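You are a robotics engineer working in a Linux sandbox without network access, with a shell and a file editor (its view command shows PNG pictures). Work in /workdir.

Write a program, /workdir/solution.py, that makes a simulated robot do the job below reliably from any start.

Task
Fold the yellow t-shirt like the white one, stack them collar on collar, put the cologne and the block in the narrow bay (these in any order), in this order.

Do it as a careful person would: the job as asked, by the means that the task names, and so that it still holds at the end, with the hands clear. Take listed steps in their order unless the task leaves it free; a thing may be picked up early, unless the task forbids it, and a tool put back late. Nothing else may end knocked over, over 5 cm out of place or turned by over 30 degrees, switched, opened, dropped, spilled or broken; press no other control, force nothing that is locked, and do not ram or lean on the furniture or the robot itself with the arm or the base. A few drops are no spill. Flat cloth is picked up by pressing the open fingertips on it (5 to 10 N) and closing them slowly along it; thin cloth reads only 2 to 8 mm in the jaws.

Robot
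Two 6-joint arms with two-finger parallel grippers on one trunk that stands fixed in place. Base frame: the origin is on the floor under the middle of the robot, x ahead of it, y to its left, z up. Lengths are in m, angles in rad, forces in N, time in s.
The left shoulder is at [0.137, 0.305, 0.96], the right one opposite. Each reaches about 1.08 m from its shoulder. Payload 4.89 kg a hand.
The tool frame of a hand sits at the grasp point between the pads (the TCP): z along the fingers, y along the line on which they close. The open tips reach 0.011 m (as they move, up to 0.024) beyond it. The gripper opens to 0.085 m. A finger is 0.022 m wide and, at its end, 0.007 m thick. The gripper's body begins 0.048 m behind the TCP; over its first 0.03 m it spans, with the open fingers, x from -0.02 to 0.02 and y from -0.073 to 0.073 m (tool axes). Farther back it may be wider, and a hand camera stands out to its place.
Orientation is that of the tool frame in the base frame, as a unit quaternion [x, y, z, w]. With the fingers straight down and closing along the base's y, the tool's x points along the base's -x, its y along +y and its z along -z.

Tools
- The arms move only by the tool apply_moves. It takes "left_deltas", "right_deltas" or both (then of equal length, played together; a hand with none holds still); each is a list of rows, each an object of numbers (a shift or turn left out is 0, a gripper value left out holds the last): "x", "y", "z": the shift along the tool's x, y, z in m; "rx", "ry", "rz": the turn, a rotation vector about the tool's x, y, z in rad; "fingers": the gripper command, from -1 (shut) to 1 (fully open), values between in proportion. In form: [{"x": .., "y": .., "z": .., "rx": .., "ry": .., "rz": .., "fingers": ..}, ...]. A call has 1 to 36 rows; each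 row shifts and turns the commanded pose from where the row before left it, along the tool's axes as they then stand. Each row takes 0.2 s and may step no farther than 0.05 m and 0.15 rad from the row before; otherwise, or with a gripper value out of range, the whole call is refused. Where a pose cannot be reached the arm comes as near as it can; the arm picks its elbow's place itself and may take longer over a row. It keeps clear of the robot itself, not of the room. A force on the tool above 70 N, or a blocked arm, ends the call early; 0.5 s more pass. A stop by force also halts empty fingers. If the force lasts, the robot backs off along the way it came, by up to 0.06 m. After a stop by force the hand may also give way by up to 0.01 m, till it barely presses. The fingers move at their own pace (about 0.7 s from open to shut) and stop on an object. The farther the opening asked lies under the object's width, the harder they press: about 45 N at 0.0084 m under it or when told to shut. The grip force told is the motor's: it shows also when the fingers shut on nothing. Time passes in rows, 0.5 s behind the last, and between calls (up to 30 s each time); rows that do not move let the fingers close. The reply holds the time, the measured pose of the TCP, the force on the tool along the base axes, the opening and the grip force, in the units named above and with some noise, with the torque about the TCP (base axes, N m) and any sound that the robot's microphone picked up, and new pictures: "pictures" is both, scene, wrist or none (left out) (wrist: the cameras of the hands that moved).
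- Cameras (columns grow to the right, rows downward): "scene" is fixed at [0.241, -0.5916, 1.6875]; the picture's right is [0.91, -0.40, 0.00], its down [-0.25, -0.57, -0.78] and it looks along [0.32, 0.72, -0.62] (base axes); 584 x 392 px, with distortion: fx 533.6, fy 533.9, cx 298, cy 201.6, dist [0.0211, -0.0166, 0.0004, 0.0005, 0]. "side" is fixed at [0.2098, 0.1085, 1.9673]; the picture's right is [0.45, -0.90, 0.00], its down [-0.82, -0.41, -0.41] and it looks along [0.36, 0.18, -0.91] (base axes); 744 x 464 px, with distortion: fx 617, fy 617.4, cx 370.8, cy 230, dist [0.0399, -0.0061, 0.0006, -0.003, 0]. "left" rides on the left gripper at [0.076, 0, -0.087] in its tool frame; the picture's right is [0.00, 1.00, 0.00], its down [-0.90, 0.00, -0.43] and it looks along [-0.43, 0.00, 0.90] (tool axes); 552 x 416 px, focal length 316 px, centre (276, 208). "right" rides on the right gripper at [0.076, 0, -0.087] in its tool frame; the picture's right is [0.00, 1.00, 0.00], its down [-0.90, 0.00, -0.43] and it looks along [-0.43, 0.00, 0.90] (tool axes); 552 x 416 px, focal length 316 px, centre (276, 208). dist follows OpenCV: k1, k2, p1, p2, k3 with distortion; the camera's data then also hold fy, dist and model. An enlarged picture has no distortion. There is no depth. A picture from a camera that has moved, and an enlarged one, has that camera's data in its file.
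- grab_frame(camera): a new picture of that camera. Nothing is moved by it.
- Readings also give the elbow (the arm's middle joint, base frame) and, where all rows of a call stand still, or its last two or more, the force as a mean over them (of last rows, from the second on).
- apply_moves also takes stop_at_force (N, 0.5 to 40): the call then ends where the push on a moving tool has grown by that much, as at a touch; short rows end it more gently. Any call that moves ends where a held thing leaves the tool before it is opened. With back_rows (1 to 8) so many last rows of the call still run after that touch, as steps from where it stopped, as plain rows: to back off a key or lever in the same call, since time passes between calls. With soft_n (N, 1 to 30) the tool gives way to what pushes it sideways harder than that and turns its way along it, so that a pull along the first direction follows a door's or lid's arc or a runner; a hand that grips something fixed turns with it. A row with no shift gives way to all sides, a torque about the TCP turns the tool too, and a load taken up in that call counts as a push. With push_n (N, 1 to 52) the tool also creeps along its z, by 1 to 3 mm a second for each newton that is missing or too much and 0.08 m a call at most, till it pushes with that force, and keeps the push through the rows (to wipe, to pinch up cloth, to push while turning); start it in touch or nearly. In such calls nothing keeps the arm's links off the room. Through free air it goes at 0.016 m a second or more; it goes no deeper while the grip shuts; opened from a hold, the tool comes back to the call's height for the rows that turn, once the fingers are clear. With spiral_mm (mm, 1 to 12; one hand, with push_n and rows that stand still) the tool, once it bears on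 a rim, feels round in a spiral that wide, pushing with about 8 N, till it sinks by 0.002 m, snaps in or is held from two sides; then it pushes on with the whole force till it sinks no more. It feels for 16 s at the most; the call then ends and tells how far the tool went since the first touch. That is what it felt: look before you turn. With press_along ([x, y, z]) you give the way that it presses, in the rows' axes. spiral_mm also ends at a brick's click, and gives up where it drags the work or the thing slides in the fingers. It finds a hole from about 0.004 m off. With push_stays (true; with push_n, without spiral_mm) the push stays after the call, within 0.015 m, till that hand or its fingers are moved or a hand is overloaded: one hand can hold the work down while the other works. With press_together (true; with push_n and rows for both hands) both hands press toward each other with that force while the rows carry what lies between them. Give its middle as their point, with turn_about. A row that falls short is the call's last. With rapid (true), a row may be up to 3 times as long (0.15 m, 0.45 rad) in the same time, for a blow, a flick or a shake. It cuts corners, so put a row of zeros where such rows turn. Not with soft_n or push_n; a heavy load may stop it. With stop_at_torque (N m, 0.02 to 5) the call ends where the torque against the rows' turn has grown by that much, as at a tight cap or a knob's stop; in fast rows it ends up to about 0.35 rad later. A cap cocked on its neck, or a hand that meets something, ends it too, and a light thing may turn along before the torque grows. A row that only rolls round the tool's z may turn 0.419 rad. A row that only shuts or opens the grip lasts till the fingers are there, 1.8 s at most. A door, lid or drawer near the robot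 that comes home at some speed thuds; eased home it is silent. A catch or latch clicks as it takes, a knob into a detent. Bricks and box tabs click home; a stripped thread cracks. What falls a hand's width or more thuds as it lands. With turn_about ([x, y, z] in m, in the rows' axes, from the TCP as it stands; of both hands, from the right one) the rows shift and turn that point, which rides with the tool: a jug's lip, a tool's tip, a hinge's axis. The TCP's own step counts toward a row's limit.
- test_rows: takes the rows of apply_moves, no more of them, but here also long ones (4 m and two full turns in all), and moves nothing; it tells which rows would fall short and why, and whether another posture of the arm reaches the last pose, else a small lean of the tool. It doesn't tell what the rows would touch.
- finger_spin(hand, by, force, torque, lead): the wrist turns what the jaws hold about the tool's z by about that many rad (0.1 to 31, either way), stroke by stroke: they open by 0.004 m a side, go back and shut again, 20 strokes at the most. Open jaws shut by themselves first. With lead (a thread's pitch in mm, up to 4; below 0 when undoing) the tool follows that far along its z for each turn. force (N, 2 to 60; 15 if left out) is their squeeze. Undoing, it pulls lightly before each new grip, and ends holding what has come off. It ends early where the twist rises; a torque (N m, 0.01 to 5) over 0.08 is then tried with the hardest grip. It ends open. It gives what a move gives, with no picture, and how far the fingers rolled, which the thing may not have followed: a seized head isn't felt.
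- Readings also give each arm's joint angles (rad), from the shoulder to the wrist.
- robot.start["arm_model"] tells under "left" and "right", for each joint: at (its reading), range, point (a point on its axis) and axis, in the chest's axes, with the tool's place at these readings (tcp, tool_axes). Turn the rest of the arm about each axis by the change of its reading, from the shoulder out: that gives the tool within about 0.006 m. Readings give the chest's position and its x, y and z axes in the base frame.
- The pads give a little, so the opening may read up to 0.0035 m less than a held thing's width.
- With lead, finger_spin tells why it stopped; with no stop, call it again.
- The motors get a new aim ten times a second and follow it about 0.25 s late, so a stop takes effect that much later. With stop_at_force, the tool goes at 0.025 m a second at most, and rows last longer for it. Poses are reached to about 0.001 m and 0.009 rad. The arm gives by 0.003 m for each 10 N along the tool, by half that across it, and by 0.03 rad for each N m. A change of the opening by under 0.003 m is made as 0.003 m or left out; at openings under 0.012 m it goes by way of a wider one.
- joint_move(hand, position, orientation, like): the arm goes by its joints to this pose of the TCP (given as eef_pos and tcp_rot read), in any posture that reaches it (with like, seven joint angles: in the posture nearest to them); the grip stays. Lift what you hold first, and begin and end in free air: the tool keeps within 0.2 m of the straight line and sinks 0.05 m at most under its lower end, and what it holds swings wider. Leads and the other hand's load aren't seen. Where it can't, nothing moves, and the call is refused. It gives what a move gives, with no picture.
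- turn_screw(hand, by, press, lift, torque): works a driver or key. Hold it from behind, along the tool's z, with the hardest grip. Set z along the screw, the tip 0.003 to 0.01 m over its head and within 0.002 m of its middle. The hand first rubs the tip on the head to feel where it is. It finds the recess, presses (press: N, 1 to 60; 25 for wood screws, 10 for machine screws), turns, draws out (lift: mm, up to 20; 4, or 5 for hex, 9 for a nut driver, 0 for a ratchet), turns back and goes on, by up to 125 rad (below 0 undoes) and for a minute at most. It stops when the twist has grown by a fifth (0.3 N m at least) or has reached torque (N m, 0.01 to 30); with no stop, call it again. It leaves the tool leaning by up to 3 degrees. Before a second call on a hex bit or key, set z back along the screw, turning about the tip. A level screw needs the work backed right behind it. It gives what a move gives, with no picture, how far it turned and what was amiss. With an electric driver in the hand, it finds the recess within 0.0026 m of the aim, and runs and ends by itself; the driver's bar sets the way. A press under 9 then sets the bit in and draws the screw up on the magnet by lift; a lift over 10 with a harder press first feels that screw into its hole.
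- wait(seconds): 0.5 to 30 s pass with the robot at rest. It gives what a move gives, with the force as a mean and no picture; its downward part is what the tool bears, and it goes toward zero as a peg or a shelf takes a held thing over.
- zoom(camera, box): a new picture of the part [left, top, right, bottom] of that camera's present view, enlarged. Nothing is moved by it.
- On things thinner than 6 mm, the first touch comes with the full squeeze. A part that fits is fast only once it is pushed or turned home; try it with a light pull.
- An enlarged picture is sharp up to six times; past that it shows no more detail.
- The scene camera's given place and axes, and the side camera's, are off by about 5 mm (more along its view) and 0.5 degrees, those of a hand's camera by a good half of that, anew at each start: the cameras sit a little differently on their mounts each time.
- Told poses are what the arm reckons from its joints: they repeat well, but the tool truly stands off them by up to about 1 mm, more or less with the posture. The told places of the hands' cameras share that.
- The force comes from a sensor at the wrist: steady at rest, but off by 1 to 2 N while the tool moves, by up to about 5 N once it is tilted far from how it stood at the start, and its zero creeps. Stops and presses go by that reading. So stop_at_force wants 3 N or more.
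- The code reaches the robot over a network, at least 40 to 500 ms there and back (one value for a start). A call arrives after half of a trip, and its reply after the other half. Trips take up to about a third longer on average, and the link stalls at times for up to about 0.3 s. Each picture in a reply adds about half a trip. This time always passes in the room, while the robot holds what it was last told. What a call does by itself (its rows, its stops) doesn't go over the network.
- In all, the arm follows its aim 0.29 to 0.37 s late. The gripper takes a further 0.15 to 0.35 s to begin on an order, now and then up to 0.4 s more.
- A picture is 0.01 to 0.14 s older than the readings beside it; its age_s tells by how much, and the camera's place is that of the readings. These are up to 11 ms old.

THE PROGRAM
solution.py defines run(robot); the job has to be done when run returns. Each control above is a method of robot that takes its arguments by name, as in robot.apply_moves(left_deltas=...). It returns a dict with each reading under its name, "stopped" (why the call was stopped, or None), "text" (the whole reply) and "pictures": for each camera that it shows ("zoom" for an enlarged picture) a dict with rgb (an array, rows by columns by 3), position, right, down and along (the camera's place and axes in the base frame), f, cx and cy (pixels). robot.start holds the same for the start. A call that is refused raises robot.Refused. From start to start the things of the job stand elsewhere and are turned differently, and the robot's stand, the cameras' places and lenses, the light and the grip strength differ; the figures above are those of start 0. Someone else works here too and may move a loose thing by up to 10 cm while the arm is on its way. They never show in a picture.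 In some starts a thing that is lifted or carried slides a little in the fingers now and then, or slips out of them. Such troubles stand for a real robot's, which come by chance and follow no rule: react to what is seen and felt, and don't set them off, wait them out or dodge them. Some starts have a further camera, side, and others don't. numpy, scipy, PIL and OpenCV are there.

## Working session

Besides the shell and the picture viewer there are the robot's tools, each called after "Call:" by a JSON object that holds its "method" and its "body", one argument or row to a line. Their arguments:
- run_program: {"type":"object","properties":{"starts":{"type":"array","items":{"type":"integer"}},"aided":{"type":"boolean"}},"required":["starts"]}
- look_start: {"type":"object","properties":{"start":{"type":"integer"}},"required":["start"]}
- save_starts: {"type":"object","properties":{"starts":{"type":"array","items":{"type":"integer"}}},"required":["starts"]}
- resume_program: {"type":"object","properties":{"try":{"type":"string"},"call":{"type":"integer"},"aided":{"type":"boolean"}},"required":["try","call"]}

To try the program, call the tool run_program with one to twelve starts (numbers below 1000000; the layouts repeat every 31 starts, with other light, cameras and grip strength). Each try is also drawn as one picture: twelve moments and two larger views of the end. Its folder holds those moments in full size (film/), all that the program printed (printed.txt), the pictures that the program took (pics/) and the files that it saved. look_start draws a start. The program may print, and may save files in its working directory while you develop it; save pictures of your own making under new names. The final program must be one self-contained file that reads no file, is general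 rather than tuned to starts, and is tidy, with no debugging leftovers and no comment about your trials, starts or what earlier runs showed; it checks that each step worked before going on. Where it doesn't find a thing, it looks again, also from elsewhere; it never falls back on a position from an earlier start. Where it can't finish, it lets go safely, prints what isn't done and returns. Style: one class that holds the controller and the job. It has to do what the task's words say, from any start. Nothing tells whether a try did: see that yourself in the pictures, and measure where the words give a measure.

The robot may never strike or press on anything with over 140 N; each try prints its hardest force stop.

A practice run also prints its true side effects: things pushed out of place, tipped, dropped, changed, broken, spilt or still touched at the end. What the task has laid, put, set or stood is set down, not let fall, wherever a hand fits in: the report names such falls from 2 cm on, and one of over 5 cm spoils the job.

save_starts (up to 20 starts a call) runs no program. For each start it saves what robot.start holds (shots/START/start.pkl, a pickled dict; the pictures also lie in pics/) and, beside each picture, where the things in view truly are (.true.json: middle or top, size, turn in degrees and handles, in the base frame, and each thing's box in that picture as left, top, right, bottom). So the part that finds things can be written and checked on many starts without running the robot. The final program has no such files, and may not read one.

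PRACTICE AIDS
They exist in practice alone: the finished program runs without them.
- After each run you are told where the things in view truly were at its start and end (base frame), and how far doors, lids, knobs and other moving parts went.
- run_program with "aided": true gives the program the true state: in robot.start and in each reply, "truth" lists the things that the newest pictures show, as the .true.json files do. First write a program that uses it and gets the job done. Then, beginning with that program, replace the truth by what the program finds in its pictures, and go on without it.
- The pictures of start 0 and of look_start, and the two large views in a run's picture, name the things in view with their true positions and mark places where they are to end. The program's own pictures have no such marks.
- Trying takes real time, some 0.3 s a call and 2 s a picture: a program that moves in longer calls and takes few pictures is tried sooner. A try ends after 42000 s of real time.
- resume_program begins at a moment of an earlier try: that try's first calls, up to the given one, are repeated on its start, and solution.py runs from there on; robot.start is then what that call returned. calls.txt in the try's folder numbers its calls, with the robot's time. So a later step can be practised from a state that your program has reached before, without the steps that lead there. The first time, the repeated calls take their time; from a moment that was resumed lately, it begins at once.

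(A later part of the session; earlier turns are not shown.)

```bash
cd /workdir; cat src/c_things.py src/ca_tray.py
```

```text
    # ---------------------------------------------------------------- survey

    def survey(self):
        """Find the table, its height, the tray and the loose things."""
        pictures = [self.prepare(picture, camera) for camera, picture in self.state['pictures'].items()]
        heap = self.unproject(*self.search('yellow', pictures), self.z + 0.025)
        tray = self.unproject(*self.search('teal', pictures), self.z + 0.015)
        views = {self.nearer_hand(heap): heap}
        self.travel({hand: self.view_pose(hand, views[hand], 0.5) if hand in views else self.home(hand)
                     for hand in HANDS}, 0.26)
        close = self.snap(self.nearer_hand(heap))
        pixel = self.blob(close, 'yellow')
        if pixel is None:
            raise Failed('the yellow t-shirt is not where it seemed to be')
        self.shirt_at = self.unproject(close, pixel, self.z + 0.025)
        pictures += [close, self.look(tray, 0.45), self.snap('scene')]
        self.fit_table(pictures, self.shirt_at)
        self.fit_tray(pictures[-2], tray)
        self.feel_table(pictures[-3:-1])
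        self.find_tray(tray, pictures[-2])
        far_end = self.shirt_at + 0.25 * unit(self.shirt_at - self.tray['centre'])
        pictures.append(self.look(far_end, 0.5))
        self.fit_table(pictures, self.shirt_at)
        self.tray_home = self.tray_aside = self.tray
        for name in ('cologne', 'block'):
            self.find_thing(name, [pictures[-1], self.balanced(close, None)])

    def search(self, colour, pictures):
        """A picture that shows a colour and the pixel; the hands look around if the fixed cameras do not."""
        for picture in pictures:
            if picture.get('dist') is not None and self.blob(picture, colour) is not None:
                return picture, self.blob(picture, colour)
        for bearing in (0.0, 0.5, -0.5):
            for hand in HANDS:
                picture = self.look(self.arms[hand]['base'][:2] + 0.75 * heading(bearing), 0.5, hand)
                if self.blob(picture, colour) is not None:
                    return picture, self.blob(picture, colour)
        raise Failed('nothing %s in sight' % colour)

    def feel_table(self, pictures):
        """Take the table's height by touching a bare place of it."""
        grid = self.grid(self.shirt_at, 1.2, 0.005)
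        bare = np.zeros(grid.shape[:2], bool)
        for picture in pictures:
            rgb, valid = self.rectify(picture, grid, self.z)
            plain = np.ptp(rgb, axis=-1) < 0.2 * rgb.max(-1)
            bare |= morph(valid & plain & (self.table_margin(grid) > 0), cv2.MORPH_ERODE, 8)
        room = ndimage.distance_transform_edt(bare) * 0.005 + 0.04
        if self.tray:
            room = np.minimum(room, self.outside(self.tray, grid))
        reach = np.minimum(*(self.distance(hand, grid) for hand in HANDS))
        worth = np.where(bare & (self.on_table(grid)[..., 1] < self.table['size'][1] - 0.2), np.minimum(room, 0.12), -1)
        spot = grid[np.unravel_index((worth - np.maximum(reach - 0.85, 0) - 0.01 * reach).argmax(), worth.shape)]
        hand = self.nearer_hand(spot)
        above = self.pose(hand, at_height(spot, self.z + 0.12), self.bearing(hand, spot), opening=0.0)
        self.travel({hand: self.within_reach(hand, above)})
        if not self.touch_down([hand], 0.24):
            raise Failed('the table was not felt')
        self.z = self.now(hand)[2] + 0.0003 * self.state[hand + '_force'][2]
        self.note('the table is %.3f m high' % self.z)

    def find_tray(self, near, picture=None, covered=False):
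        """Measure tray, bay and white shirt, looking again from other places until a picture shows them well."""
        for height, shift in ((0.45, 0.0), (0.52, 0.0), (0.5, 0.08), (0.5, -0.08), (0.42, 0.0)):
            picture = picture or self.look(near + shift * self.table['axes'][1], height)
            if self.fit_tray(picture, near) and (covered or self.fit_pile(picture)):
                return picture
            near, picture = self.tray['centre'] if self.tray else near, None
        raise Failed('the tray with the white t-shirt was not found')

    def find_thing(self, name, pictures=()):
        """Locate the block or the cologne, looking along all of the table if need be."""
        places = [self.things[name]['place']] if name in self.things else []
        places += [self.table['corner'] + self.table['size'] * [u, v] @ self.table['axes']
                   for v in (0.35, 0.7) for u in (0.6, 0.85, 0.35, 0.1)]
        pictures = list(pictures)
        while pictures or places:
            thing = self.fit_thing(name, pictures.pop(0) if pictures else self.look(places.pop(0), 0.45))
            if thing and thing['lying']:
                thing = self.fit_thing(name, self.look(thing['place'], 0.3))
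            if thing:
                self.things[name] = thing
                return
        raise Failed('the %s was not found' % name)

    def notice_things(self, picture):
        """Look again for a loose thing that a picture shows in a new place; true if there was one."""
        moved = False
        for name, known in self.things.items():
            thing = self.fit_thing(name, picture)
            if thing and thing['quality'] > 0.75 and length(thing['place'] - known['place']) > 0.03:
                self.note('the %s has been moved' % name)
                self.find_thing(name, [picture])
                moved = True
        return moved

    # ---------------------------------------------------------------- the cologne and the block

    @staticmethod
    def bulk(name, thing):
        """Radius and height of the room that a loose thing takes."""
        if thing['lying']:
            return 0.055, 2 * BOTTLE_RADIUS + 0.015
        return 0.028, BLOCK_SIDE if name == 'block' else BOTTLE_HEIGHT

    def clearance(self, poses, ignore=None):
        """Least distance of fingers, knuckles and camera from the tray's walls, the shirts in it and the loose things."""
        tcp, turn = self.frame(poses)
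        finger = [(0.011, 0.008, 0.022), (0.011, 0.012, 0.005), (0.011, 0.016, -0.012), (0.02, 0.034, -0.05)]
        jaws = np.array([[edge * x, side * y, z] for side in (-1, 1) for edge in (-1, 1) for x, y, z in finger])
        jaws = jaws + poses[..., 6, None, None] / 2 * np.sign(jaws) * [0, 1, 0]
        rest = [[0, 0, TIP], [0.045, 0, -0.15], [0.045, 0, -0.22]] + [CAMERA + [0.02, y, 0.015] for y in (-0.025, 0.025)]
        points = np.concatenate([jaws, np.broadcast_to(rest, jaws.shape[:-2] + (len(rest), 3))], -2)
        points = tcp[..., None, :] + np.einsum('...ij,...kj->...ki', turn, points)
        places, height = points[..., :2], points[..., 2] - self.z
        walls = np.minimum(abs(self.outside(self.tray, places) + 0.002), abs(self.outside(self.bay, places) - 0.002)) - 0.002
        gaps = [np.maximum(walls, height - TRAY_HEIGHT)]
        if ignore:
            gaps.append(np.maximum(self.outside(self.pile, places), height - STACK_HEIGHT))
        for name, thing in self.things.items():
            if name != ignore:
                radius, top = self.bulk(name, thing)
                gaps.append(np.maximum(length(places - thing['place']) - radius, height - top))
        return np.min(gaps, axis=(0, -1))

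    def upright_poses(self, hand, place, z, yaws, tilts, opening):
        """All combinations of yaws and tilts at one place."""
        middle = self.neutral(hand, place)
        yaws, tilts = np.meshgrid(middle + wrap(np.asarray(yaws) - middle), tilts, indexing='ij')
        poses = np.zeros(yaws.shape + (7,))
        poses[..., :3], poses[..., 3], poses[..., 6] = at_height(place, z), yaws, opening
        poses[..., 4:6] = tilts[..., None] * heading(yaws)
        return poses

    def ways_to_take(self, name, hand, goal, in_bay):
        """Ways to grip a thing and set it down: cost, then yaws, tilts and fingertip height for each of the two."""
        thing, tilts = self.things[name], np.arange(-1.0, 0.66, 0.05)
        any_yaw = angle_of(self.tray['along']) + np.radians(np.arange(0, 360, 10))
        if name == 'block':
            return [(0.0, (thing['yaw'] + np.arange(4) * np.pi / 2, tilts, 0.013), (any_yaw, tilts, 0.013))]
        if not thing['lying']:
            return [(0.0, (any_yaw, tilts, 0.03), (any_yaw, tilts, 0.03))]
        flat = (self.outside(self.tray, thing['place']) > 0.062
                and length(self.shirt_outline - thing['place']).min() > 0.062)
        ways, leans = [], np.arange(0.45, 1.11, 0.05)
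        for sign, yaw in ((1, thing['yaw'] + np.pi), (-1, thing['yaw'])):
            if flat:
                ways.append((0.0, ([yaw], sign * leans, 0.012), (any_yaw, sign * (leans - np.pi / 2), BOTTLE_MIDDLE)))
            if not in_bay:
                outward = self.bearing(hand, goal) + (sign < 0) * np.pi + np.array([0.0, -0.3, 0.3])
                ways.append((2.0, ([yaw], tilts, 0.008), (outward, tilts, 0.008)))
        return ways

    def plan_carry(self, name, goal, in_bay=False, hands=HANDS):
        """The cheapest grip and set-down that leave a thing upright (or ready to be stood up); None if there is none."""
        size = BLOCK_SIDE if name == 'block' else 2 * BOTTLE_RADIUS

        def costs(hand, poses):
            room = self.clearance(poses, name)
            good = self.feasible(hand, poses) & self.feasible(hand, poses + 0.06 * np.eye(7)[2]) & (room > 0.002)
            good[good] = self.passes_idle(hand, poses[good])
            cost = 0.08 * abs(poses[..., 3] - self.neutral(hand, poses)) + 0.5 * length(poses[..., 4:6])
            return np.where(good, cost + 25 * np.maximum(0.025 - room, 0), np.inf)

        plans = []
        for hand in hands:
            for cost, (yaws, tilts, z), (end_yaws, end_tilts, end_z) in self.ways_to_take(name, hand, goal, in_bay):
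                grips = self.upright_poses(hand, self.things[name]['place'], self.z + z, yaws, tilts, size + 0.024)
                downs = self.upright_poses(hand, goal, self.z + end_z + in_bay * TRAY_FLOOR, end_yaws, end_tilts, size + 0.012)
                tips = grips[..., None, :2] + left_of(heading(grips[..., None, 3])) * (size / 2 + 0.018) * [[1], [-1]]
                pick = costs(hand, grips) + 25 * np.maximum(0.025 - length(tips[..., None, :] - self.shirt_outline).min((-1, -2)), 0)
                put = costs(hand, downs)
                if in_bay:
                    askew = abs(heading(downs[..., 3]) @ self.bay['along'])
                    put += np.where(askew < 0.55, askew, np.inf)
                best = (pick.min(0) + put.min(0)).argmin()
                plans.append(dict(cost=cost + pick[:, best].min() + put[:, best].min(), hand=hand, size=size, lying=cost > 0,
                                  grip=grips[pick[:, best].argmin(), best], down=downs[put[:, best].argmin(), best]))
        return min((plan for plan in plans if np.isfinite(plan['cost'])), key=lambda plan: plan['cost'], default=None)

    def approach(self, name, goal, in_bay):
        """Bring a hand over a thing and see that the thing is still there; the plan for carrying it, or None."""
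        for _ in range(3):
            plan, before = self.plan_carry(name, goal, in_bay), self.things[name]
            if plan is None:
                break
            hand = plan['hand']
            above = self.shifted(plan['grip'], z=self.z + self.bulk(name, before)[1] + 0.045, opening=OPEN)
            self.travel({hand: self.within_reach(hand, above)})
            thing = self.fit_thing(name, self.snap(hand))
            if thing and thing['lying'] == before['lying'] and length(thing['place'] - before['place']) < 0.02:
                self.things[name] = before if thing['lying'] else thing
                return self.plan_carry(name, goal, in_bay, [hand]) or plan
            self.find_thing(name)
            if length(self.things[name]['place'] - before['place']) < 0.01 and self.things[name]['lying'] == before['lying']:
                self.travel({hand: self.within_reach(hand, above)})
                return self.plan_carry(name, goal, in_bay, [hand])
        return None

    def carry(self, name, goal, in_bay=False):
        """Pick up the block or the cologne, set it down at the goal and see where it has come to be."""
        plan = self.approach(name, goal, in_bay)
        if plan is None:
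            return
        hand, grip, size = plan['hand'], plan['grip'], plan['size']
        shut = size - 0.012

        def held():
            return size - 0.006 < self.width(hand) < size + 0.005

        self.move({hand: [self.within_reach(hand, self.shifted(grip, z=self.now(hand)[2] - 0.015))]})
        if not self.move({hand: [self.shifted(grip, [0, 0, 0.05]), grip]}, stop_at_force=9):
            self.move({hand: [self.shifted(grip, opening=shut)]}, rest=4)
            way = [self.shifted(pose, opening=shut) for pose in self.carry_route(name, plan)]
            if held() and not self.move({hand: way}, speed=0.11) and held():
                self.move({hand: [self.shifted(plan['down'], [0, 0, -0.016], opening=shut)]}, speed=0.05, stop_at_force=4)
            elif held():
                self.touch_down([hand], 0.12, 4.0)
            self.things[name]['place'] = self.now(hand)[:2]
        self.let_go(hand, size + 0.012)
        self.find_thing(name)

    def rise_over(self, name, places):
        """How high a carried thing has to be at places: just off the bare table, higher over what lies on it."""
        rise = np.where(self.outside(self.tray, places) < 0.06, TRAY_HEIGHT + 0.014, 0.018)
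        near_shirt = cv2.convexHull(self.shirt_outline.astype(np.float32))
        shirt = np.reshape([cv2.pointPolygonTest(near_shirt, tuple(map(float, p)), True) for p in places.reshape(-1, 2)], rise.shape)
        rise[(shirt > -0.03) | (self.outside(self.pile, places) < 0.025)] = 0.1
        for other, thing in self.things.items():
            if other != name:
                radius, top = self.bulk(other, thing)
                rise = np.where(length(places - thing['place']) < radius + 0.05, np.maximum(rise, top + 0.02), rise)
        return rise

    def carry_route(self, name, plan):
        """Poses for a carried thing along a short way that keeps low and off the table's edges."""
        hand, grip, down = plan['hand'], plan['grip'], plan['down']
        bends = self.grid((grip[:2] + down[:2]) / 2, 0.9, 0.06).reshape(-1, 1, 2)
        parts = np.linspace(0, 1, 14)[:, None]
        ways = np.concatenate([grip[:2] + parts * (bends - grip[:2]), bends + parts[1:] * (down[:2] - bends)], 1)
        steps, reach = length(np.diff(ways, axis=1)), self.distance(hand, ways)
        risk = 1 + 40 * self.rise_over(name, ways) + 100 * np.maximum(0.06 - self.table_margin(ways), 0)
        risk += 300 * np.maximum(np.maximum(reach - max(reach[0, 0], reach[0, -1], 0.9), min(reach[0, 0], reach[0, -1], 0.4) - reach), 0)
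        risk += 300 * np.maximum(self.on_table(ways)[..., 1] - max(self.on_table(ways[0, [0, -1]])[:, 1].max(), self.table['size'][1] - 0.15), 0)
        best = (steps * risk[:, 1:]).sum(1).argmin()
        run = np.append(0, np.cumsum(steps[best]))
        parts = np.linspace(0, 1, int(run[-1] / 0.02) + 6)
        poses = grip + parts[:, None] * (down - grip)
        poses[:, :2] = np.column_stack([np.interp(parts * run[-1], run, ways[best, :, k]) for k in (0, 1)])
        tilts = [pose[4:6] @ heading(pose[3]) for pose in (grip, down)]
        poses[:, 4:6] = np.interp(parts, [0, 0.4], tilts)[:, None] * heading(poses[:, 3])
        turning = self.things[name]['lying'] * np.interp(parts, [0.4, 0.5], [0.04, 0])
        poses[:, 2] = np.maximum(grip[2] + turning, down[2] - 0.002) + ndimage.maximum_filter1d(self.rise_over(name, poses[:, :2]), 3)
        return [*poses, self.shifted(down, [0, 0, 0.015])]

    def let_go(self, hand, opening):
        """Open the jaws, then lift the hand clear."""
        pose = self.shifted(self.now(hand), opening=max(opening, self.width(hand)))
        self.move({hand: [pose]}, rest=3)
        self.move({hand: [self.shifted(pose, [0, 0, 0.04]), self.within_reach(hand, self.shifted(pose, z=self.z + 0.15))]})

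    def park(self, name, busy, near_bay=False):
        """Stand a thing where it is far from busy places and can be taken to the bay later, unless it stands so."""
        spots = self.grid(self.table['corner'] + self.table['size'] / 2 @ self.table['axes'], 1.4, 0.02).reshape(-1, 2)
        spots = spots[(self.table_margin(spots) > 0.045) & (self.outside(self.tray, spots) > 0.055)]
        spots = spots[length(spots[:, None] - self.shirt_outline).min(1) > 0.07]
        hands = [hand for hand in HANDS if self.distance(hand, self.tray_home['centre']) < 1.0]
        spots = spots[np.any([abs(self.distance(hand, spots) - 0.66) < 0.31 for hand in hands], 0)]
        room = np.minimum(self.room_from(busy, spots), 0.2)
        for _ in range(5):
            thing = self.things[name]
            worth = room - 0.06 * length(spots - thing['place'])
            for other in set(self.things) - {name}:
                worth[length(spots - self.things[other]['place']) < 0.11] = -1
            if thing['lying']:
                worth -= 3 * np.maximum(0.12 - np.minimum(self.table_margin(spots), self.outside(self.tray, spots)), 0)
            if thing['lying'] or near_bay:
                worth -= np.maximum(np.min([self.distance(hand, spots) for hand in hands], 0) - 0.8, 0)
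            if (not thing['lying'] and self.plan_carry(name, self.bay['centre'], True)
                    and self.room_from(busy, thing['place'][None])[0] > min(0.15, room[worth.argmax()] - 0.025)):
                return
            plans = ((spots[i], self.plan_carry(name, spots[i])) for i in np.argsort(-worth)[:120:2])
            goal = next((spot for spot, plan in plans if plan and plan['cost'] < 1.6 + 2 * thing['lying']), None)
            if goal is None:
                return
            self.note('moving the %s aside' % name)
            self.carry(name, goal)
            if length(self.things[name]['place'] - goal) < 0.02 and not self.things[name]['lying']:
                return

    @staticmethod
    def room_from(busy, places):
        """Distance of places from busy ones; each group of those comes with an allowance."""
        return np.min([length(places[:, None] - points).min(1) + allowance for points, allowance in busy], 0)

    def park_things(self, busy):
        for name in sorted(self.things, key=lambda name: -length(self.things[name]['place'] - self.shirt_at)):
            self.park(name, busy)

    def clear_work_area(self):
        """Move the cologne and the block to where neither the shirt, the hands nor the tray will touch them."""
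        busy = [(self.shirt_outline[::4], 0.0), (np.linspace(self.shirt_at, self.pile['centre'], 6), 0.0)]
        with self.without_things():
            for hold, side in ((SHOULDER_HOLD, 1), (SHOULDER_HOLD, -1), (HALF_HOLD, None)):
                plan = self.plan_lay(hold, side)
                busy += [(plan['cover'], 0.0)] + [(point + back * unit(self.arms[hand]['base'][:2] - point), 0.0)
                                                  for back in (0.1, 0.2) for hand in HANDS for point in [np.array(plan[hand])]]
            stands = self.stacking_stands()
        if stands:
            stand = stands[max(stands, key=lambda order: -order * plan['along'] @ self.baseline)]
            busy.append((self.swept_by_tray(stand['centre'], stand['turn']), 0.07))
        self.park_things(busy)

    @contextlib.contextmanager
    def without_things(self):
        """Plan as if the cologne and the block were not there."""
        known, self.things = self.things, {}
        try:
            yield
        finally:
            self.things = known

    def in_bay(self, name):
        return self.outside(self.bay, self.things[name]['place']) < -0.012

    def put_in_bay(self, name):
        """Stand the cologne or the block in the bay; true if it is seen there afterwards."""
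        self.find_thing(name)
        for _ in range(6):
            thing = self.things[name]
            if self.in_bay(name) and not thing['lying']:
                break
            self.find_tray(self.tray['centre'], covered=True)
            goals = self.bay['centre'] + np.array([0.05, -0.05, 0.07, -0.07, 0.03, -0.03])[:, None] * self.bay['along']
            for other in set(self.things) - {name}:
                goals = goals[length(goals - self.things[other]['place']) > self.bulk(other, self.things[other])[0] + 0.05]
            plans = [(plan['cost'] + 0.02 * i, i) for i, goal in enumerate(goals) for plan in [self.plan_carry(name, goal, True)] if plan]
            if plans:
                self.note('putting the %s into the bay' % name)
                self.carry(name, goals[min(plans)[1]], True)
            else:
                self.park(name, [(self.corners_of(self.tray), 0.1)], True)
                if self.things[name] is thing:
                    break
        return self.in_bay(name)

    # ---------------------------------------------------------------- sliding the tray

    def with_tray(self, box, centre, turn):
        """Where a box that rides on the tray lies once the tray has this centre and is turned by this much."""
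        along, offset = heading(angle_of(self.tray['along']) + turn), self.within(self.tray, box['centre'])
        return dict(box, centre=centre + offset[..., :1] * along + offset[..., 1:] * left_of(along),
                    along=heading(angle_of(box['along']) + turn))

    @staticmethod
    def corners_of(box):
        along = box['along'][..., None, :]
        signs = np.array([[1, 1], [1, -1], [-1, -1], [-1, 1]]) * box['size'] / 2
        return box['centre'][..., None, :] + signs[:, :1] * along + signs[:, 1:] * left_of(along)

    def stands_safely(self, tray):
        """Whether the tray keeps off the wall and juts out only a little over the table's other edges."""
        corners = self.corners_of(tray)
        return ((self.table_margin(corners).min(-1) > -0.06) & (self.table_margin(tray['centre']) > 0.09)
                & (self.on_table(corners)[..., 1].max(-1) < self.table['size'][1] - 0.02))

    def tray_places(self, clear=True):
        """Centres and turns with which the tray can stand on the table, beginning with its present place."""
        centres = self.grid(self.tray['centre'], 1.3, 0.02).reshape(-1, 2)
        turns = np.radians(np.arange(-165, 180, 15))
        centres, turns = np.repeat(centres, len(turns), 0), np.tile(turns, len(centres))
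        tray = self.with_tray(self.tray, centres, turns)
        good = self.stands_safely(tray)
        centres, turns, along = centres[good], turns[good], tray['along'][good]
        offsets = self.obstacles()[::2] - centres[:, None]
        room = np.maximum(abs((offsets * along[:, None]).sum(-1)) - tray['size'][0] / 2,
                          abs((offsets * left_of(along)[:, None]).sum(-1)) - tray['size'][1] / 2).min(1)
        least = 0.012 if clear else -np.inf
        return np.vstack([self.tray['centre'], centres[room > least]]), np.append(0.0, turns[room > least])

    def obstacles(self):
        """Points round the things that lie on the table."""
        rings = [thing['place'] + (self.bulk(name, thing)[0] + 0.007) * heading(np.arange(12) * np.pi / 6)
                 for name, thing in self.things.items()]
        shirt = [] if self.outside(self.tray, self.shirt_at) < 0 else [self.shirt_outline]
        return np.concatenate(rings + shirt + [[(9.0, 9.0)]])

    def tray_way(self, centre, turn):
        """The tray at places along its way to a new one."""
        parts = np.linspace(0, 1, 3 + int(length(centre - self.tray['centre']) / 0.04 + abs(turn) / 0.15))
        return self.with_tray(self.tray, self.tray['centre'] + parts[:, None] * (centre - self.tray['centre']), parts * turn)

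    def swept_by_tray(self, centre, turn):
        corners = self.corners_of(self.tray_way(centre, turn))
        return np.linspace(corners, np.roll(corners, 1, -2), 8).reshape(-1, 2)

    def tray_grip(self, centre, turn):
        """(hand, poses) for sliding the tray by a wall of its bay; None if no hand can or something is in the way."""
        way, obstacles = self.tray_way(centre, turn), self.obstacles()
        least = min(self.outside(self.tray, obstacles).min(), 0.015) - 0.003
        if self.table_margin(way['centre']).min() < 0.06 or any(
                self.outside(dict(way, centre=c, along=a), obstacles).min() < least for c, a in zip(way['centre'], way['along'])):
            return None
        if self.on_table(self.corners_of(way))[1:-1, :, 1].max() > self.table['size'][1] - 0.005:
            return None
        end, side = way['size'] / 2 - 0.002
        walls = [(-end, across, np.pi / 2) for across in (0.0, 0.06, -0.06)] + [(0.04 - end, across, 0.0) for across in (side, -side)]
        turned = np.linspace(0, turn, len(way['centre']))
        for tilt in (0.0, 0.3, -0.3, 0.5, -0.5):
            options = []
            for (along, across, angle), hand, flip in itertools.product(walls, HANDS, (0.0, np.pi)):
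                wall = at_height(way['centre'] + along * way['along'] + across * left_of(way['along']), self.z + 0.016)
                yaws = self.pose(hand, wall[0], angle_of(way['along'][0]) + angle + flip)[3] + turned
                poses = np.column_stack([wall, yaws, tilt * heading(yaws), 0 * yaws])
                ends = poses[[0, -1]] + [0, 0, 0.04, 0, 0, 0, 0.036]
                if (self.feasible(hand, np.vstack([poses, ends + 0.04 * np.eye(7)[2]])).all()
                        and self.passes_idle(hand, poses).all() and self.clearance(ends, 'tray').min() > 0.003):
                    cost = abs(self.distance(hand, wall) - 0.6).max() + 0.05 * abs(yaws - self.neutral(hand, wall)).max() + abs(across)
                    options.append((cost, len(options), hand, poses))
            if options:
                return min(options)[2:]
        return None

    def slide_tray(self, goal, turn=None, covered=False):
        """Take the tray by a wall and slide it to where the goal box lies; true if it is seen there afterwards."""
        for attempt in range(4):
            self.find_tray(self.tray['centre'], covered=covered)
            turn = turn or 0.0
            turn += wrap(angle_of(goal['along']) - angle_of(self.tray['along']) - turn)
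            if length(self.tray['centre'] - goal['centre']) < 0.015 and abs(turn) < 0.1:
                return True
            grip = self.tray_grip(goal['centre'], turn)
            if grip is None or attempt == 3:
                break
            self.note('sliding the tray')
            hand, poses = grip
            start = self.shifted(poses[0], opening=0.036)
            self.travel({h: self.shifted(start, [0, 0, 0.04]) if h == hand else self.home(h) for h in HANDS})
            if not self.move({hand: [start]}, stop_at_force=9):
                self.move({hand: [poses[0]]}, rest=3)
                self.move({hand: poses[1:]}, speed=0.1)
                self.ride_with_tray(goal['centre'], turn, covered)
                turn = 0.0
            self.let_go(hand, 0.036)
        return False

    def ride_with_tray(self, centre, turn, covered):
        """Reckon the places of the tray and of all that lies in it after a move."""
        if covered:
            self.shirt_outline = self.with_tray(dict(self.tray, centre=self.shirt_outline), centre, turn)['centre']
            self.shirt_at = self.shirt_outline.mean(0)
        self.tray, self.pile, self.bay = (self.with_tray(box, centre, turn) for box in (self.tray, self.pile, self.bay))

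    def return_tray(self, goal, covered):
        """Slide the tray back to an earlier place, first moving aside what stands in its way; true if it is there."""
        if length(self.tray['centre'] - goal['centre']) < 0.01 and self.tray['along'] @ goal['along'] > 0.998:
            return True
        if self.slide_tray(goal, covered=covered):
            return True
        turn = wrap(angle_of(goal['along']) - angle_of(self.tray['along']))
        self.park_things([(self.swept_by_tray(goal['centre'], turn), 0.08)])
        return self.slide_tray(goal, covered=covered)

    def make_room(self):
        """Slide the tray to its end of the table if it stands where both hands need to work."""
        def slack():
            with self.without_things():
                return min(self.plan_lay(hold, side)['slack'] for hold, side in ((SHOULDER_HOLD, 1), (SHOULDER_HOLD, -1), (HALF_HOLD, None)))

        before, tray = slack(), self.tray
        if before >= 0:
            return
        along, deep = self.on_table(tray['centre'])
        inset = tray['size'][1] / 2 - 0.025
        along = inset if along < self.table['size'][0] / 2 else self.table['size'][0] - inset
        centre = self.table['corner'] + np.array([along, max(deep, tray['size'][0] / 2)]) @ self.table['axes']
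        goal = self.with_tray(tray, centre, wrap(2 * (angle_of(self.table['axes'][1]) - angle_of(tray['along']))) / 2)
        self.tray = goal
        after, self.tray = slack(), tray
        if after > before + 0.01 and self.slide_tray(goal):
            self.tray_aside = self.tray
```

```bash
cd /workdir; cat src/d_cloth.py
```

```text
    # ---------------------------------------------------------------- seeing the shirt

    def see_shirt(self):
        """A map of the yellow shirt from above, pieced together from as many views as it takes."""
        hand, z = self.nearer_hand(self.shirt_at), self.z + LEVELS[self.shape]
        self.travel({h: self.view_pose(h, self.shirt_at, 0.52) if h == hand else self.home(h) for h in HANDS}, 0.1)
        picture = first = self.snap(hand)
        if self.blob(picture, 'yellow') is None:
            self.shirt_at = self.unproject(*self.search('yellow', [self.snap('scene')]), z)
            picture, hand = self.look(self.shirt_at, 0.52), self.nearer_hand(self.shirt_at)
        grid = self.grid(self.shirt_at, 0.9, MAP_STEP)
        rgb, valid = self.rectify(picture, grid, z)
        for _ in range(4):
            mask = self.shirt_mask(rgb, valid)
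            if not mask.any():
                raise Failed('the yellow t-shirt is out of sight')
            more, seen = self.rectify(self.enlarged(hand, picture, at_height(grid[mask][::20], z)), grid, z)
            rgb[seen] = more[seen]
            cut = morph(mask, cv2.MORPH_DILATE, 4) & ~valid
            if cut.sum() < 40:
                break
            picture = self.look(grid[largest(cut)].mean(0), 0.52, hand)
            more, seen = self.rectify(picture, grid, z)
            rgb[seen & ~valid] = more[seen & ~valid]
            valid |= seen
        view = self.describe(grid, rgb, self.shirt_mask(rgb, valid))
        self.shirt_at, self.shirt_outline = grid[view['mask']].mean(0), view['outline'][::4]
        return dict(view, picture=first)

    def describe(self, grid, rgb, mask):
        """The map with the shirt's outline (anticlockwise, a point every 2 mm), stitched edges, creases and print."""
        rim = max(cv2.findContours(mask.astype(np.uint8), cv2.RETR_EXTERNAL, cv2.CHAIN_APPROX_NONE)[0], key=len)
        rim = ndimage.gaussian_filter1d(self.place_of(grid, rim[:, 0]), 2, axis=0, mode='wrap')
        if (left_of(rim) * np.roll(rim, -1, 0)).sum() < 0:
            rim = rim[::-1]
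        run = np.concatenate([[0], np.cumsum(length(np.diff(rim, axis=0)))])
        outline = np.stack([np.interp(np.arange(0, run[-1], 0.002), run, rim[:, k]) for k in (0, 1)], -1)
        inward = left_of(unit(np.roll(outline, -5, 0) - np.roll(outline, 5, 0)))
        light = np.log(np.maximum(rgb[..., :2].sum(-1), 0) + 8)
        depths = np.arange(0.002, 0.0215, 0.001)
        places = (outline[:, None, None] + depths[:, None, None] * inward[:, None, None]
                  + np.linspace(-0.006, 0.006, 7)[:, None] * left_of(inward)[:, None, None])
        profile = self.sample(grid, light, places).mean(-1)
        groove = np.minimum(profile[:, :-6], profile[:, 6:]) - profile[:, 3:-3]
        groove = ndimage.maximum_filter1d(groove, 3, axis=1)
        stitch = ndimage.median_filter(groove, (11, 1), mode='wrap').max(1)
        red = cv2.GaussianBlur(np.log(np.maximum(rgb[..., 0], 0) + 8), (0, 0), 1.3)
        shade = cv2.morphologyEx(red, cv2.MORPH_BLACKHAT, disc(9)) * morph(mask, cv2.MORPH_ERODE, 5)
        beyond = (ndimage.distance_transform_edt(~mask) - ndimage.distance_transform_edt(mask)) * MAP_STEP
        printed = self.coloured(rgb, 'orange') & morph(mask, cv2.MORPH_ERODE, 4)
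        sun = largest(morph(printed, cv2.MORPH_OPEN, 8))
        whole = sun.any() and ndimage.distance_transform_edt(sun).max() > 18
        return dict(grid=grid, rgb=rgb, mask=mask, outline=outline, inward=inward, stitch=stitch, shade=shade, beyond=beyond,
                    face_up=printed.sum() > 120, print=grid[sun].mean(0) if whole else None)

    def sample(self, grid, image, places):
        cells = self.cell_of(grid, places)
        return ndimage.map_coordinates(image, [cells[..., 1], cells[..., 0]], order=1, mode='nearest')

    def shirt_mask(self, rgb, valid):
        yellow = morph(self.coloured(rgb, 'yellow') & valid, cv2.MORPH_OPEN, 2)
        yellow |= self.coloured(rgb, 'orange') & valid & morph(yellow, cv2.MORPH_CLOSE, 25)
        return ndimage.binary_fill_holes(largest(morph(yellow, cv2.MORPH_CLOSE, 1)))

    def enlarged(self, hand, picture, points):
        """An enlarged picture of the part of a hand's view that holds some points."""
        pixels, size = self.project(picture, points), np.array(picture['rgb'].shape[1::-1])
        box = np.concatenate([np.clip(pixels.min(0) - 12, 0, size - 40), np.clip(pixels.max(0) + 12, 40, size)])
        return self.prepare(self.robot.zoom(camera=hand, box=[int(v) for v in box])['pictures']['zoom'], hand)

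    @staticmethod
    def corners(view):
        """The outline's convex corners, each with the way into the cloth and the stitching that leads up to it."""
        outline, count = view['outline'], len(view['outline'])
        back, ahead = (unit(np.roll(outline, shift, 0) - outline) for shift in (12, -12))
        turn = wrap(angle_of(ahead) - angle_of(-back))
        found = []
        for i in np.flatnonzero((turn == ndimage.maximum_filter1d(turn, 21, mode='wrap')) & (turn > 0.65)):
            sides = [np.median(view['stitch'][(i + sign * np.arange(4, 20)) % count]) for sign in (-1, 1)]
            found.append(dict(index=i, point=outline[i], inward=unit(back[i] + ahead[i]), turn=turn[i],
                              stitch=max(sides), edge=(back[i], ahead[i])[int(sides[1] > sides[0])]))
        return found

    @staticmethod
    def pattern(shape):
        """Points round one of the shirt's shapes, with inward normals, edge names and sides."""
        rows, (half, names) = [], SHAPES[shape]
        for side in (1, -1):
            for name, a, b in zip(names, half * [1, side], half[1:] * [1, side]):
                count = int(round(length(b - a) / 0.008))
                rows += [(a + (b - a) * (i + 0.5) / count, -side * left_of(unit(b - a)), name, side) for i in range(count)]
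        return [np.array(column) for column in zip(*rows)]

    def fit_pattern(self, view, shape='flat'):
        """Lay a shape over the part of the shirt that matches it best, and tell which edges lie in place."""
        points, normals, names, sides = self.pattern(shape)
        stitched = np.isin(names, ('hem', 'cuff', 'collar'))
        weights = np.where(stitched, 1.6, 1.0)
        outline, inward, marked = view['outline'], view['inward'], view['stitch'] > STITCH
        low = outline.min(0) - 0.6
        guesses = []
        for angle in np.radians(np.arange(0, 360, 5)):
            axes = np.array([heading(angle), left_of(heading(angle))])
            i, k = np.nonzero((normals @ axes @ inward[::4].T > 0.975) & (stitched[:, None] == marked[::4]))
            cells = ((outline[::4][k] - (points[i] - [0.25, 0]) @ axes - low) / 0.012).astype(int)
            votes = np.zeros((180, 180))
            np.add.at(votes, tuple(cells.T), weights[i])
            votes = ndimage.uniform_filter(votes, 2)
            if view['print'] is not None:
                cell = np.round((view['print'] - (PRINT - [0.25, 0]) @ axes - low) / 0.012).astype(int)
                votes[cell[0] - 2:cell[0] + 3, cell[1] - 2:cell[1] + 3] *= 1.5
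            peak = np.unravel_index(votes.argmax(), votes.shape)
            guesses.append((votes[peak], angle, low + np.array(peak) * 0.012 - 0.25 * axes[0]))
        tree = spatial.cKDTree(np.hstack([outline, 0.02 * inward]))
        inner = view['grid'][::10, ::10][view['mask'][::10, ::10]]
        hull = np.concatenate([points[sides == 1], points[sides == -1][::-1]]).astype(np.float32)
        fits = []
        for _, angle, origin in sorted(guesses, key=lambda guess: -guess[0])[:14]:
            for reach in (0.025, 0.02, 0.016, 0.014, 0.014, 0.014):
                axes = np.array([heading(angle), left_of(heading(angle))])
                placed, facing = origin + points @ axes, normals @ axes
                miss, nearest = tree.query(np.hstack([placed, 0.02 * facing]))
                agree = np.where(marked[nearest] == stitched, 1.0, 0.35)
                pull = weights * agree * np.maximum(1 - (miss / reach) ** 2, 0)
                slopes = np.column_stack([facing, (left_of(placed - placed.mean(0)) * facing).sum(1)])
                gaps = ((outline[nearest] - placed) * facing).sum(1)
                if view['print'] is not None:
                    sun = origin + PRINT @ axes
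                    slopes = np.vstack([slopes, np.column_stack([np.eye(2), left_of(sun - placed.mean(0))])])
                    gaps = np.append(gaps, view['print'] - sun)
                    pull = np.append(pull, [12 * max(1 - (length(gaps[-2:]) / 0.04) ** 2, 0)] * 2)
                weighted = slopes.T * pull * np.where(np.arange(len(pull)) < len(points), 1, 5)
                step = np.linalg.solve(weighted @ slopes + np.diag([0.3, 0.3, 0.005]), weighted @ gaps)
                origin, angle = origin + step[:2] + step[2] * left_of(origin - placed.mean(0)), angle + step[2]
            stray = sum(cv2.pointPolygonTest(hull, tuple(map(float, p)), True) < -0.015 for p in (inner - origin) @ axes.T)
            in_place = {(name, side): np.mean(((miss < 0.018) & (marked[nearest] | ~stitched))[(names == name) & (sides == side)])
                        for name, side in set(zip(names, sides))}
            fits.append(dict(score=(pull.sum() - 0.12 * stray) / weights.sum(), shape=shape, origin=origin, axes=axes, in_place=in_place))
        return max(fits, key=lambda fit: fit['score'])

    @staticmethod
    def in_shirt(fit, points):
        """Coordinates from the hem to the collar and across."""
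        return (points - fit['origin']) @ fit['axes'].T

    def shortfall(self, view, fit, *edges):
        """How far the cloth stops short of some edges of a fitted shape."""
        points, _, names, _ = self.pattern(fit['shape'])
        return np.percentile(self.sample(view['grid'], view['beyond'], fit['origin'] + points[np.isin(names, edges)] @ fit['axes']), 92)

    def creased(self, view, fit, along, across, depth=0.15):
        """Area in square centimetres of the shadows of creases within a part of the shirt."""
        places = self.in_shirt(fit, view['grid'][view['shade'] > depth])
        return ((places[:, 0] > along[0]) & (places[:, 0] < along[1]) & (abs(places[:, 1]) < across)).sum() * MAP_STEP ** 2 * 1e4

    # ---------------------------------------------------------------- handling cloth

    def pinch_pose(self, hand, place, across=None, opening=0.036, strictness=1.0, turn=0.0, beside=None):
        """(cost, pose) for pinching cloth, if possible with the jaws closing along 'across'."""
        yaws = (0.0 if across is None else angle_of(across)) + np.radians(np.arange(0, 360, 7.5))
        poses = self.upright_poses(hand, place, self.z + 0.002, yaws, np.arange(-0.6, 0.76, 0.05), opening).reshape(-1, 7)
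        room = self.clearance(poses)
        cost = 0.6 * length(poses[:, 4:6]) + 0.1 * abs(poses[:, 3] - self.bearing(hand, place))
        cost += 30 * np.maximum(0.015 - room, 0)
        if across is not None:
            cost += strictness * 2 * np.arcsin(np.minimum(abs(heading(poses[:, 3]) @ unit(across)), 1)) ** 2
        good = self.feasible(hand, poses, 0.005) & (room >= 0.003)
        good &= abs(poses[:, 3] + turn - self.bearing(hand, place)) < 2.75
        if beside and good.any():
            cost[good] += 40 * np.maximum(0.01 - self.arm_gap({**beside, hand: poses[good]}), 0)
        cost[~good] = np.inf
        return cost.min(), poses[cost.argmin()]

    def contact(self, pose, opening):
        """The pose with this opening, raised or lowered so that its lowest fingertip is at the pose's height."""
        facing = heading(pose[3])
        rise = 0.011 * abs(pose[4:6] @ facing) + (opening / 2 + 0.004) * abs(pose[4:6] @ left_of(facing))
        return self.shifted(pose, [0, 0, 0.9 * rise - 1.6 * opening ** 2], opening=opening)

    def pinch(self, poses, thickness=0.008):
        """Press the open fingertips on the cloth and close them along it; true if all hands hold cloth."""
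        self.travel({hand: self.contact(self.shifted(pose, z=self.z + thickness + 0.002), pose[6])
                     for hand, pose in poses.items()}, 0.1)
        for hand in poses:
            self.touch_down([hand], thickness + 0.01)
        down = {hand: self.now(hand) for hand in poses}
        for _ in range(3):
            parts = [part for part in (0.65, 0.3, 0.0) if not part or part * 0.036 < min(map(self.width, poses))]
            if not self.move({hand: [self.shifted(down[hand], [0, 0, 1.6 * (1 - part ** 2) * pose[6] ** 2 - 0.0015], opening=pose[6] * part)
                                     for part in parts] for hand, pose in poses.items()}, rest=2):
                break
        return all(self.holds_cloth(hand) for hand in poses)

    def holds_cloth(self, hand):
        return 0.0008 < self.width(hand) < 0.018

    def release(self, hands, opening=0.04):
        """Open the jaws where they stand, which spreads the pinched pleat again, and lift the hands."""
        paths = {}
        for hand in hands:
            pose = self.now(hand)
            pose[2] -= self.contact(pose, 0.0)[2] - pose[2]
            paths[hand] = [self.contact(pose, opening * part) for part in (0.5, 1.0)]
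            paths[hand] += [paths[hand][-1]] + [self.shifted(paths[hand][-1], [0, 0, rise]) for rise in (0.015, 0.09)]
        self.move(paths)

    def trailing(self, poses, way, most=0.5):
        """The poses with the fingers pointing back against a way of travel, as far as the arms allow."""
        for amount in np.linspace(most, 0, 6):
            result, beyond = {}, {}
            for hand, pose in poses.items():
                trials = np.repeat([pose], 6, 0)
                trials[:, 4:6] = -way * np.linspace(amount, 0, 6)[:, None]
                leans = np.nan_to_num(self.leaned(hand, trials + np.pad(0.02 * way, (0, 5))), nan=9)
                result[hand] = self.contact(self.within_reach(hand, trials[np.argmin(leans + np.linspace(0, amount, 6))]), 0.0)
                beyond[hand] = self.shifted(result[hand], 0.03 * way)
            if len(poses) == 1 or self.arm_gap(beyond) > 0.01:
                break
        return result

    def slip_off(self, hands, way, wipe=0.03):
        """Let go of a fold and stroke on over it, so that the pinched pleat lies down in the direction of travel."""
        paths = {}
        for hand in hands:
            pose = self.shifted(self.now(hand), opening=0.026)
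            pose[2] += max(self.contact(pose, 0.026)[2] - self.contact(pose, 0.0)[2], 0)
            paths[hand] = [pose] * 3 + [self.shifted(pose, [*(wipe * way), rise]) for rise in (0.0, 0.02, 0.08)]
        self.move(paths, speed=0.15)

    def set_down(self, hands):
        """Lower whatever the hands hold onto the table near the shirt's place and let go."""
        poses = {hand: self.now(hand) for hand in hands}
        middle = np.mean([pose[:2] for pose in poses.values()], 0)
        for hand, pose in poses.items():
            pose[4:6] = 0.0
            poses[hand] = self.within_reach(hand, self.shifted(pose, 0.5 * (self.shirt_at - middle), self.z + 0.05))
        if max(self.now(hand)[2] for hand in hands) > self.z + 0.06:
            self.move({hand: [pose] for hand, pose in poses.items()}, speed=0.15)
        self.release(hands)

    def best_pinch(self, place, across, also=(), **options):
        """(hand, pose) of the easier pinch at a place, among the hands that reach the further places as well."""
        plans = []
        for hand in HANDS:
            cost, pose = self.pinch_pose(hand, place, across, **options)
            cost += sum(10 * max(self.distance(hand, other) - 1.0, 0) for other in also) + self.distance(hand, place)
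            plans.append((cost, hand, pose))
        cost, hand, pose = min(plans, key=lambda plan: plan[0])
        if not np.isfinite(cost):
            raise Failed('a part of the shirt is out of reach')
        return hand, pose

    def drag(self, place, goal, thickness=0.016, height=0.025):
        """Pull the cloth at a place across the table to the goal."""
        hand, pose = self.best_pinch(place, left_of(goal - place), [goal], strictness=0.3)
        if self.pinch({hand: pose}, thickness):
            shut = self.shifted(self.now(hand), opening=0.0)
            end = self.within_reach(hand, self.pose(hand, at_height(goal, self.z + 0.004), pose[3], opening=0.0))
            self.move({hand: [self.shifted(shut, z=self.z + height), self.shifted(end, z=self.z + height),
                              self.contact(end, 0.0)]}, speed=0.18)
            self.shirt_at = self.shirt_at + goal - place
        self.release([hand])

    def bring_within_reach(self, view, places, reach=0.99):
        """Pull the whole shirt by its leading edge until each hand can reach its place of it."""
        shifts = self.grid((0.0, 0.0), 0.9, 0.015).reshape(-1, 2)
        moved = view['outline'][::8] + shifts[:, None]
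        cost = length(shifts) + 4 * np.maximum(-0.02 - self.table_margin(moved).min(1), 0)
        cost += 4 * np.maximum(0.02 - self.outside(self.tray, moved).min(1), 0)
        for thing in self.things.values():
            cost += 4 * np.maximum(0.06 - length(moved - thing['place']).min(1), 0)
        for hand, place in places.items():
            cost += 5 * np.maximum(self.distance(hand, place + shifts) - reach, 0)
        shift = shifts[cost.argmin()]
        offsets, way = view['outline'] - self.shirt_at, unit(shift)
        leading = np.where(self.table_margin(view['outline'] + shift) > 0, offsets @ way - abs(offsets @ left_of(way)), -1)
        place = view['outline'][leading.argmax()] + 0.022 * view['inward'][leading.argmax()]
        self.note('pulling the shirt within reach of both hands')
        self.drag(place, place + shift + 0.015 * way, 0.03)

    def pair_reach(self, one, other):
        """How far the arms must reach to take one of two places each without crossing."""
        return np.min([np.maximum(self.distance('left', a), self.distance('right', b))
                       + np.maximum(0.2 - unit(a - b) @ self.baseline, 0) * length(a - b) for a, b in ((one, other), (other, one))], 0)

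    def likely_gap(self, places):
        """Room between the arms with the fingertips at these places and the hands leaning as they usually do."""
        poses = {}
        for hand, sign in zip(HANDS, (1, -1)):
            height, bearing = places[hand][..., 2:] - self.z, self.bearing(hand, places[hand])[..., None]
            lean = np.clip(0.3 + 3 * (self.distance(hand, places[hand])[..., None] - 0.8), 0, 0.7 + 2 * height)
            inward = sign * unit(places['right'][..., :2] - places['left'][..., :2])
            poses[hand] = np.concatenate([places[hand], angle_of(inward)[..., None],
                                          lean * heading(bearing[..., 0]) + np.minimum(height, 0.15) * inward, 0 * bearing], -1)
        return self.arm_gap(poses)

    def plan_lay(self, hold, side=None, span=None, things=True):
        """Where two hands best lay down a hanging shirt; side tells to which side of their line it comes to lie."""
        span, travel = span or hold['span'], hold['hang']
        half = np.array(hold['half'])
        shape = np.concatenate([half, half[::-1] * [1, -1]])
        rim = [np.linspace(a, b, 4)[:-1] for a, b in zip(shape, np.roll(shape, -1, 0))]
        shape = np.concatenate(rim + [(shape + shape.mean(0)) / 2, [shape.mean(0)]])
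        trunk = np.clip(shape, [-1, -0.15], [1, 0.15])
        ends = self.grid(self.table['corner'] + self.table['size'] / 2 @ self.table['axes'], 1.4, 0.015).reshape(-1, 2)
        ends = ends[(self.table_margin(ends) > 0) & (self.outside(self.tray, ends) > 0.02)
                    & (np.maximum(*(self.distance(hand, ends) for hand in HANDS)) < 1.25)]
        plans, stands = [], self.stacking_stands() if hold is HALF_HOLD else None
        for angle in np.radians(np.arange(0, 360, 5)):
            axes = np.array([heading(angle), left_of(heading(angle))])
            for sign in (side,) if side else (1, -1):
                across = {'left': sign * axes[1], 'right': -sign * axes[1]}
                if across['left'] @ self.baseline < 0.1:
                    continue
                last = {hand: ends + across[hand] * span / 2 for hand in HANDS}
                first = {hand: last[hand] - travel * axes[0] for hand in HANDS}
                slack = np.min([np.minimum(1.05 - self.distance(hand, last[hand]), 1.085 - self.distance(hand, first[hand]))
                                for hand in HANDS], 0)
                keep = np.flatnonzero(slack > -0.12)
                if not len(keep):
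                    continue
                cover = ends[keep, None] + shape @ axes
                limits = [slack[keep], self.table_margin(cover).min(1) + 0.03, self.outside(self.tray, cover).min(1),
                          self.table_margin(ends[keep, None] + trunk @ axes).min(1) - 0.005,
                          1.04 - np.minimum(*(self.distance(hand, cover) for hand in HANDS)).max(1)]
                limits += [self.table['size'][1] - 0.07 - self.on_table(points[hand][keep])[:, 1]
                           for points in (first, last) for hand in HANDS]
                pairs = [[ends[keep] + place @ axes for place in pair] for pair in np.array(hold['next'])]
                if hold is HALF_HOLD:
                    limits += self.stacking_limits(pairs, cover, -axes[0], stands)
                else:
                    limits.append(hold['reach'] - np.min([self.pair_reach(*pair) for pair in pairs], 0))
                if things:
                    limits += [length(cover - thing['place']).min(1) - 0.045 for thing in self.things.values()]
                worst = np.min(limits, 0)
                best = np.argsort(-worst)[:12]
                stations = {hand: np.linspace(at_height(first[hand][keep[best]], self.z + travel),
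                                              at_height(last[hand][keep[best]], self.z), 4) for hand in HANDS}
                worst = np.minimum(worst[best], self.likely_gap(stations).min(0) - 0.02)
                i, k = best[worst.argmax()], keep[best[worst.argmax()]]
                plans.append(dict(slack=worst.max(), side=sign, along=axes[0], cover=cover[i],
                                  **{hand: (first[hand][k], last[hand][k]) for hand in HANDS}))
        if not plans:
            raise Failed('there is no room to spread the shirt')
        plan = max(plans, key=lambda plan: plan['slack'])
        for _ in range(10):
            back = {hand: plan[hand][0] - 0.01 * plan['along'] for hand in HANDS}
            if all(0.42 < self.distance(hand, back[hand]) < 1.08 and self.outside(self.tray, back[hand]) > 0.05
                   and self.on_table(back[hand])[1] < self.table['size'][1] - 0.07 for hand in HANDS):
                plan.update({hand: (back[hand], plan[hand][1]) for hand in HANDS})
        return plan

    def line_of(self, left, right):
        """Direction from the right hand's place to the left one's, counted on from that of the shoulders."""
        return angle_of(self.baseline) + wrap(angle_of(left[:2] - right[:2]) - angle_of(self.baseline))

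    def take_hold(self, poses, thickness=0.008):
        """Pinch the cloth with both hands and raise it a little; the middle, direction and width of the hold."""
        if not self.pinch(poses, thickness):
            raise Slipped
        left, right = (poses[hand][:2] for hand in HANDS)
        self.twist = {hand: poses[hand][3] - self.line_of(left, right) for hand in HANDS}
        return (left + right) / 2, self.line_of(left, right), length(left - right)

    def between(self, middle, line, width, height):
        """Both hands' poses for a hold of this width; they turn with the line between them."""
        poses = {}
        for hand, sign in zip(HANDS, (1, -1)):
            pose = self.pose(hand, at_height(middle + sign * width / 2 * heading(line), self.z + height), 0.0, opening=0.0)
            bearing = self.bearing(hand, pose)
            pose[3] = bearing + np.clip(self.twist[hand] + line - bearing, -2.75, 2.75)
            pose[4:6] = -sign * min(height, 0.15) * heading(line)
            poses[hand] = self.within_reach(hand, pose)
        return poses

    def raised(self, rise):
        return {hand: self.shifted(self.now(hand), [0, 0, rise]) for hand in HANDS}

    def play(self, *stages, **options):
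        """Carry the cloth through stages, each with a pose for both hands."""
        stop = self.move({hand: [stage[hand] for stage in stages] for hand in HANDS}, **options)
        if stop and ('left the tool' in stop or 'stop_at_force' not in options) or not all(map(self.holds_cloth, HANDS)):
            raise Slipped

    def pull_taut(self, stages, middle, line, width, longest, height):
        """Go through stages to a hold, and widen that until the cloth is taut; the width at which it is just so."""
        taut, loose = (self.between(middle, line, span, height) for span in (longest, width))
        for hand in HANDS:
            loose[hand][3:6] = taut[hand][3:6]
        self.play(*stages, loose)
        self.play({hand: self.shifted(self.now(hand), taut[hand][:3] - loose[hand][:3]) for hand in HANDS}, stop_at_force=3.0)
        return length(self.now('left')[:2] - self.now('right')[:2]) - 0.012

    def spread(self, poses, hold, side=None, thickness=0.008):
        """Lift the shirt with both hands, pull it taut between them and lay it down flat."""
        plan = self.plan_lay(hold, side)
        start, line, span = self.take_hold(poses, thickness)
        over, top = np.mean([plan[hand] for hand in HANDS], (0, 1)), hold['hang'] + 0.02
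        direction, span = self.line_of(plan['left'][0], plan['right'][0]), min(span - 0.015, hold['span'])
        lifting = [self.raised(0.03), self.between(0.6 * start + 0.4 * over, 0.75 * line + 0.25 * direction, span, 0.55 * top)]
        span = self.pull_taut(lifting, over, direction, span, hold['longest'], top)
        self.note('the shirt hangs %.2f m wide' % span)
        if abs(span - hold['span']) > 0.025:
            plan = self.plan_lay(hold, plan['side'], span)
            direction = self.line_of(plan['left'][0], plan['right'][0])
        first, last = np.mean([plan[hand] for hand in HANDS], 0)
        way = length(last - first)
        stages = [self.between(last - left * plan['along'], direction, span, height)
                  for left, height in [(way, top), (0.78 * way, 0.8 * top), *hold['finish']]]
        self.shirt_at, self.shirt_top = plan['cover'][-1], 0.04
        if hold is HALF_HOLD:
            self.play(*stages, self.trailing(self.between(last, direction, span, 0.01), plan['along']))
            self.slip_off(HANDS, plan['along'])
        else:
            self.play(*stages, {hand: self.contact(pose, 0.0) for hand, pose in self.between(last, direction, span, 0.003).items()})
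            self.release(HANDS)
```

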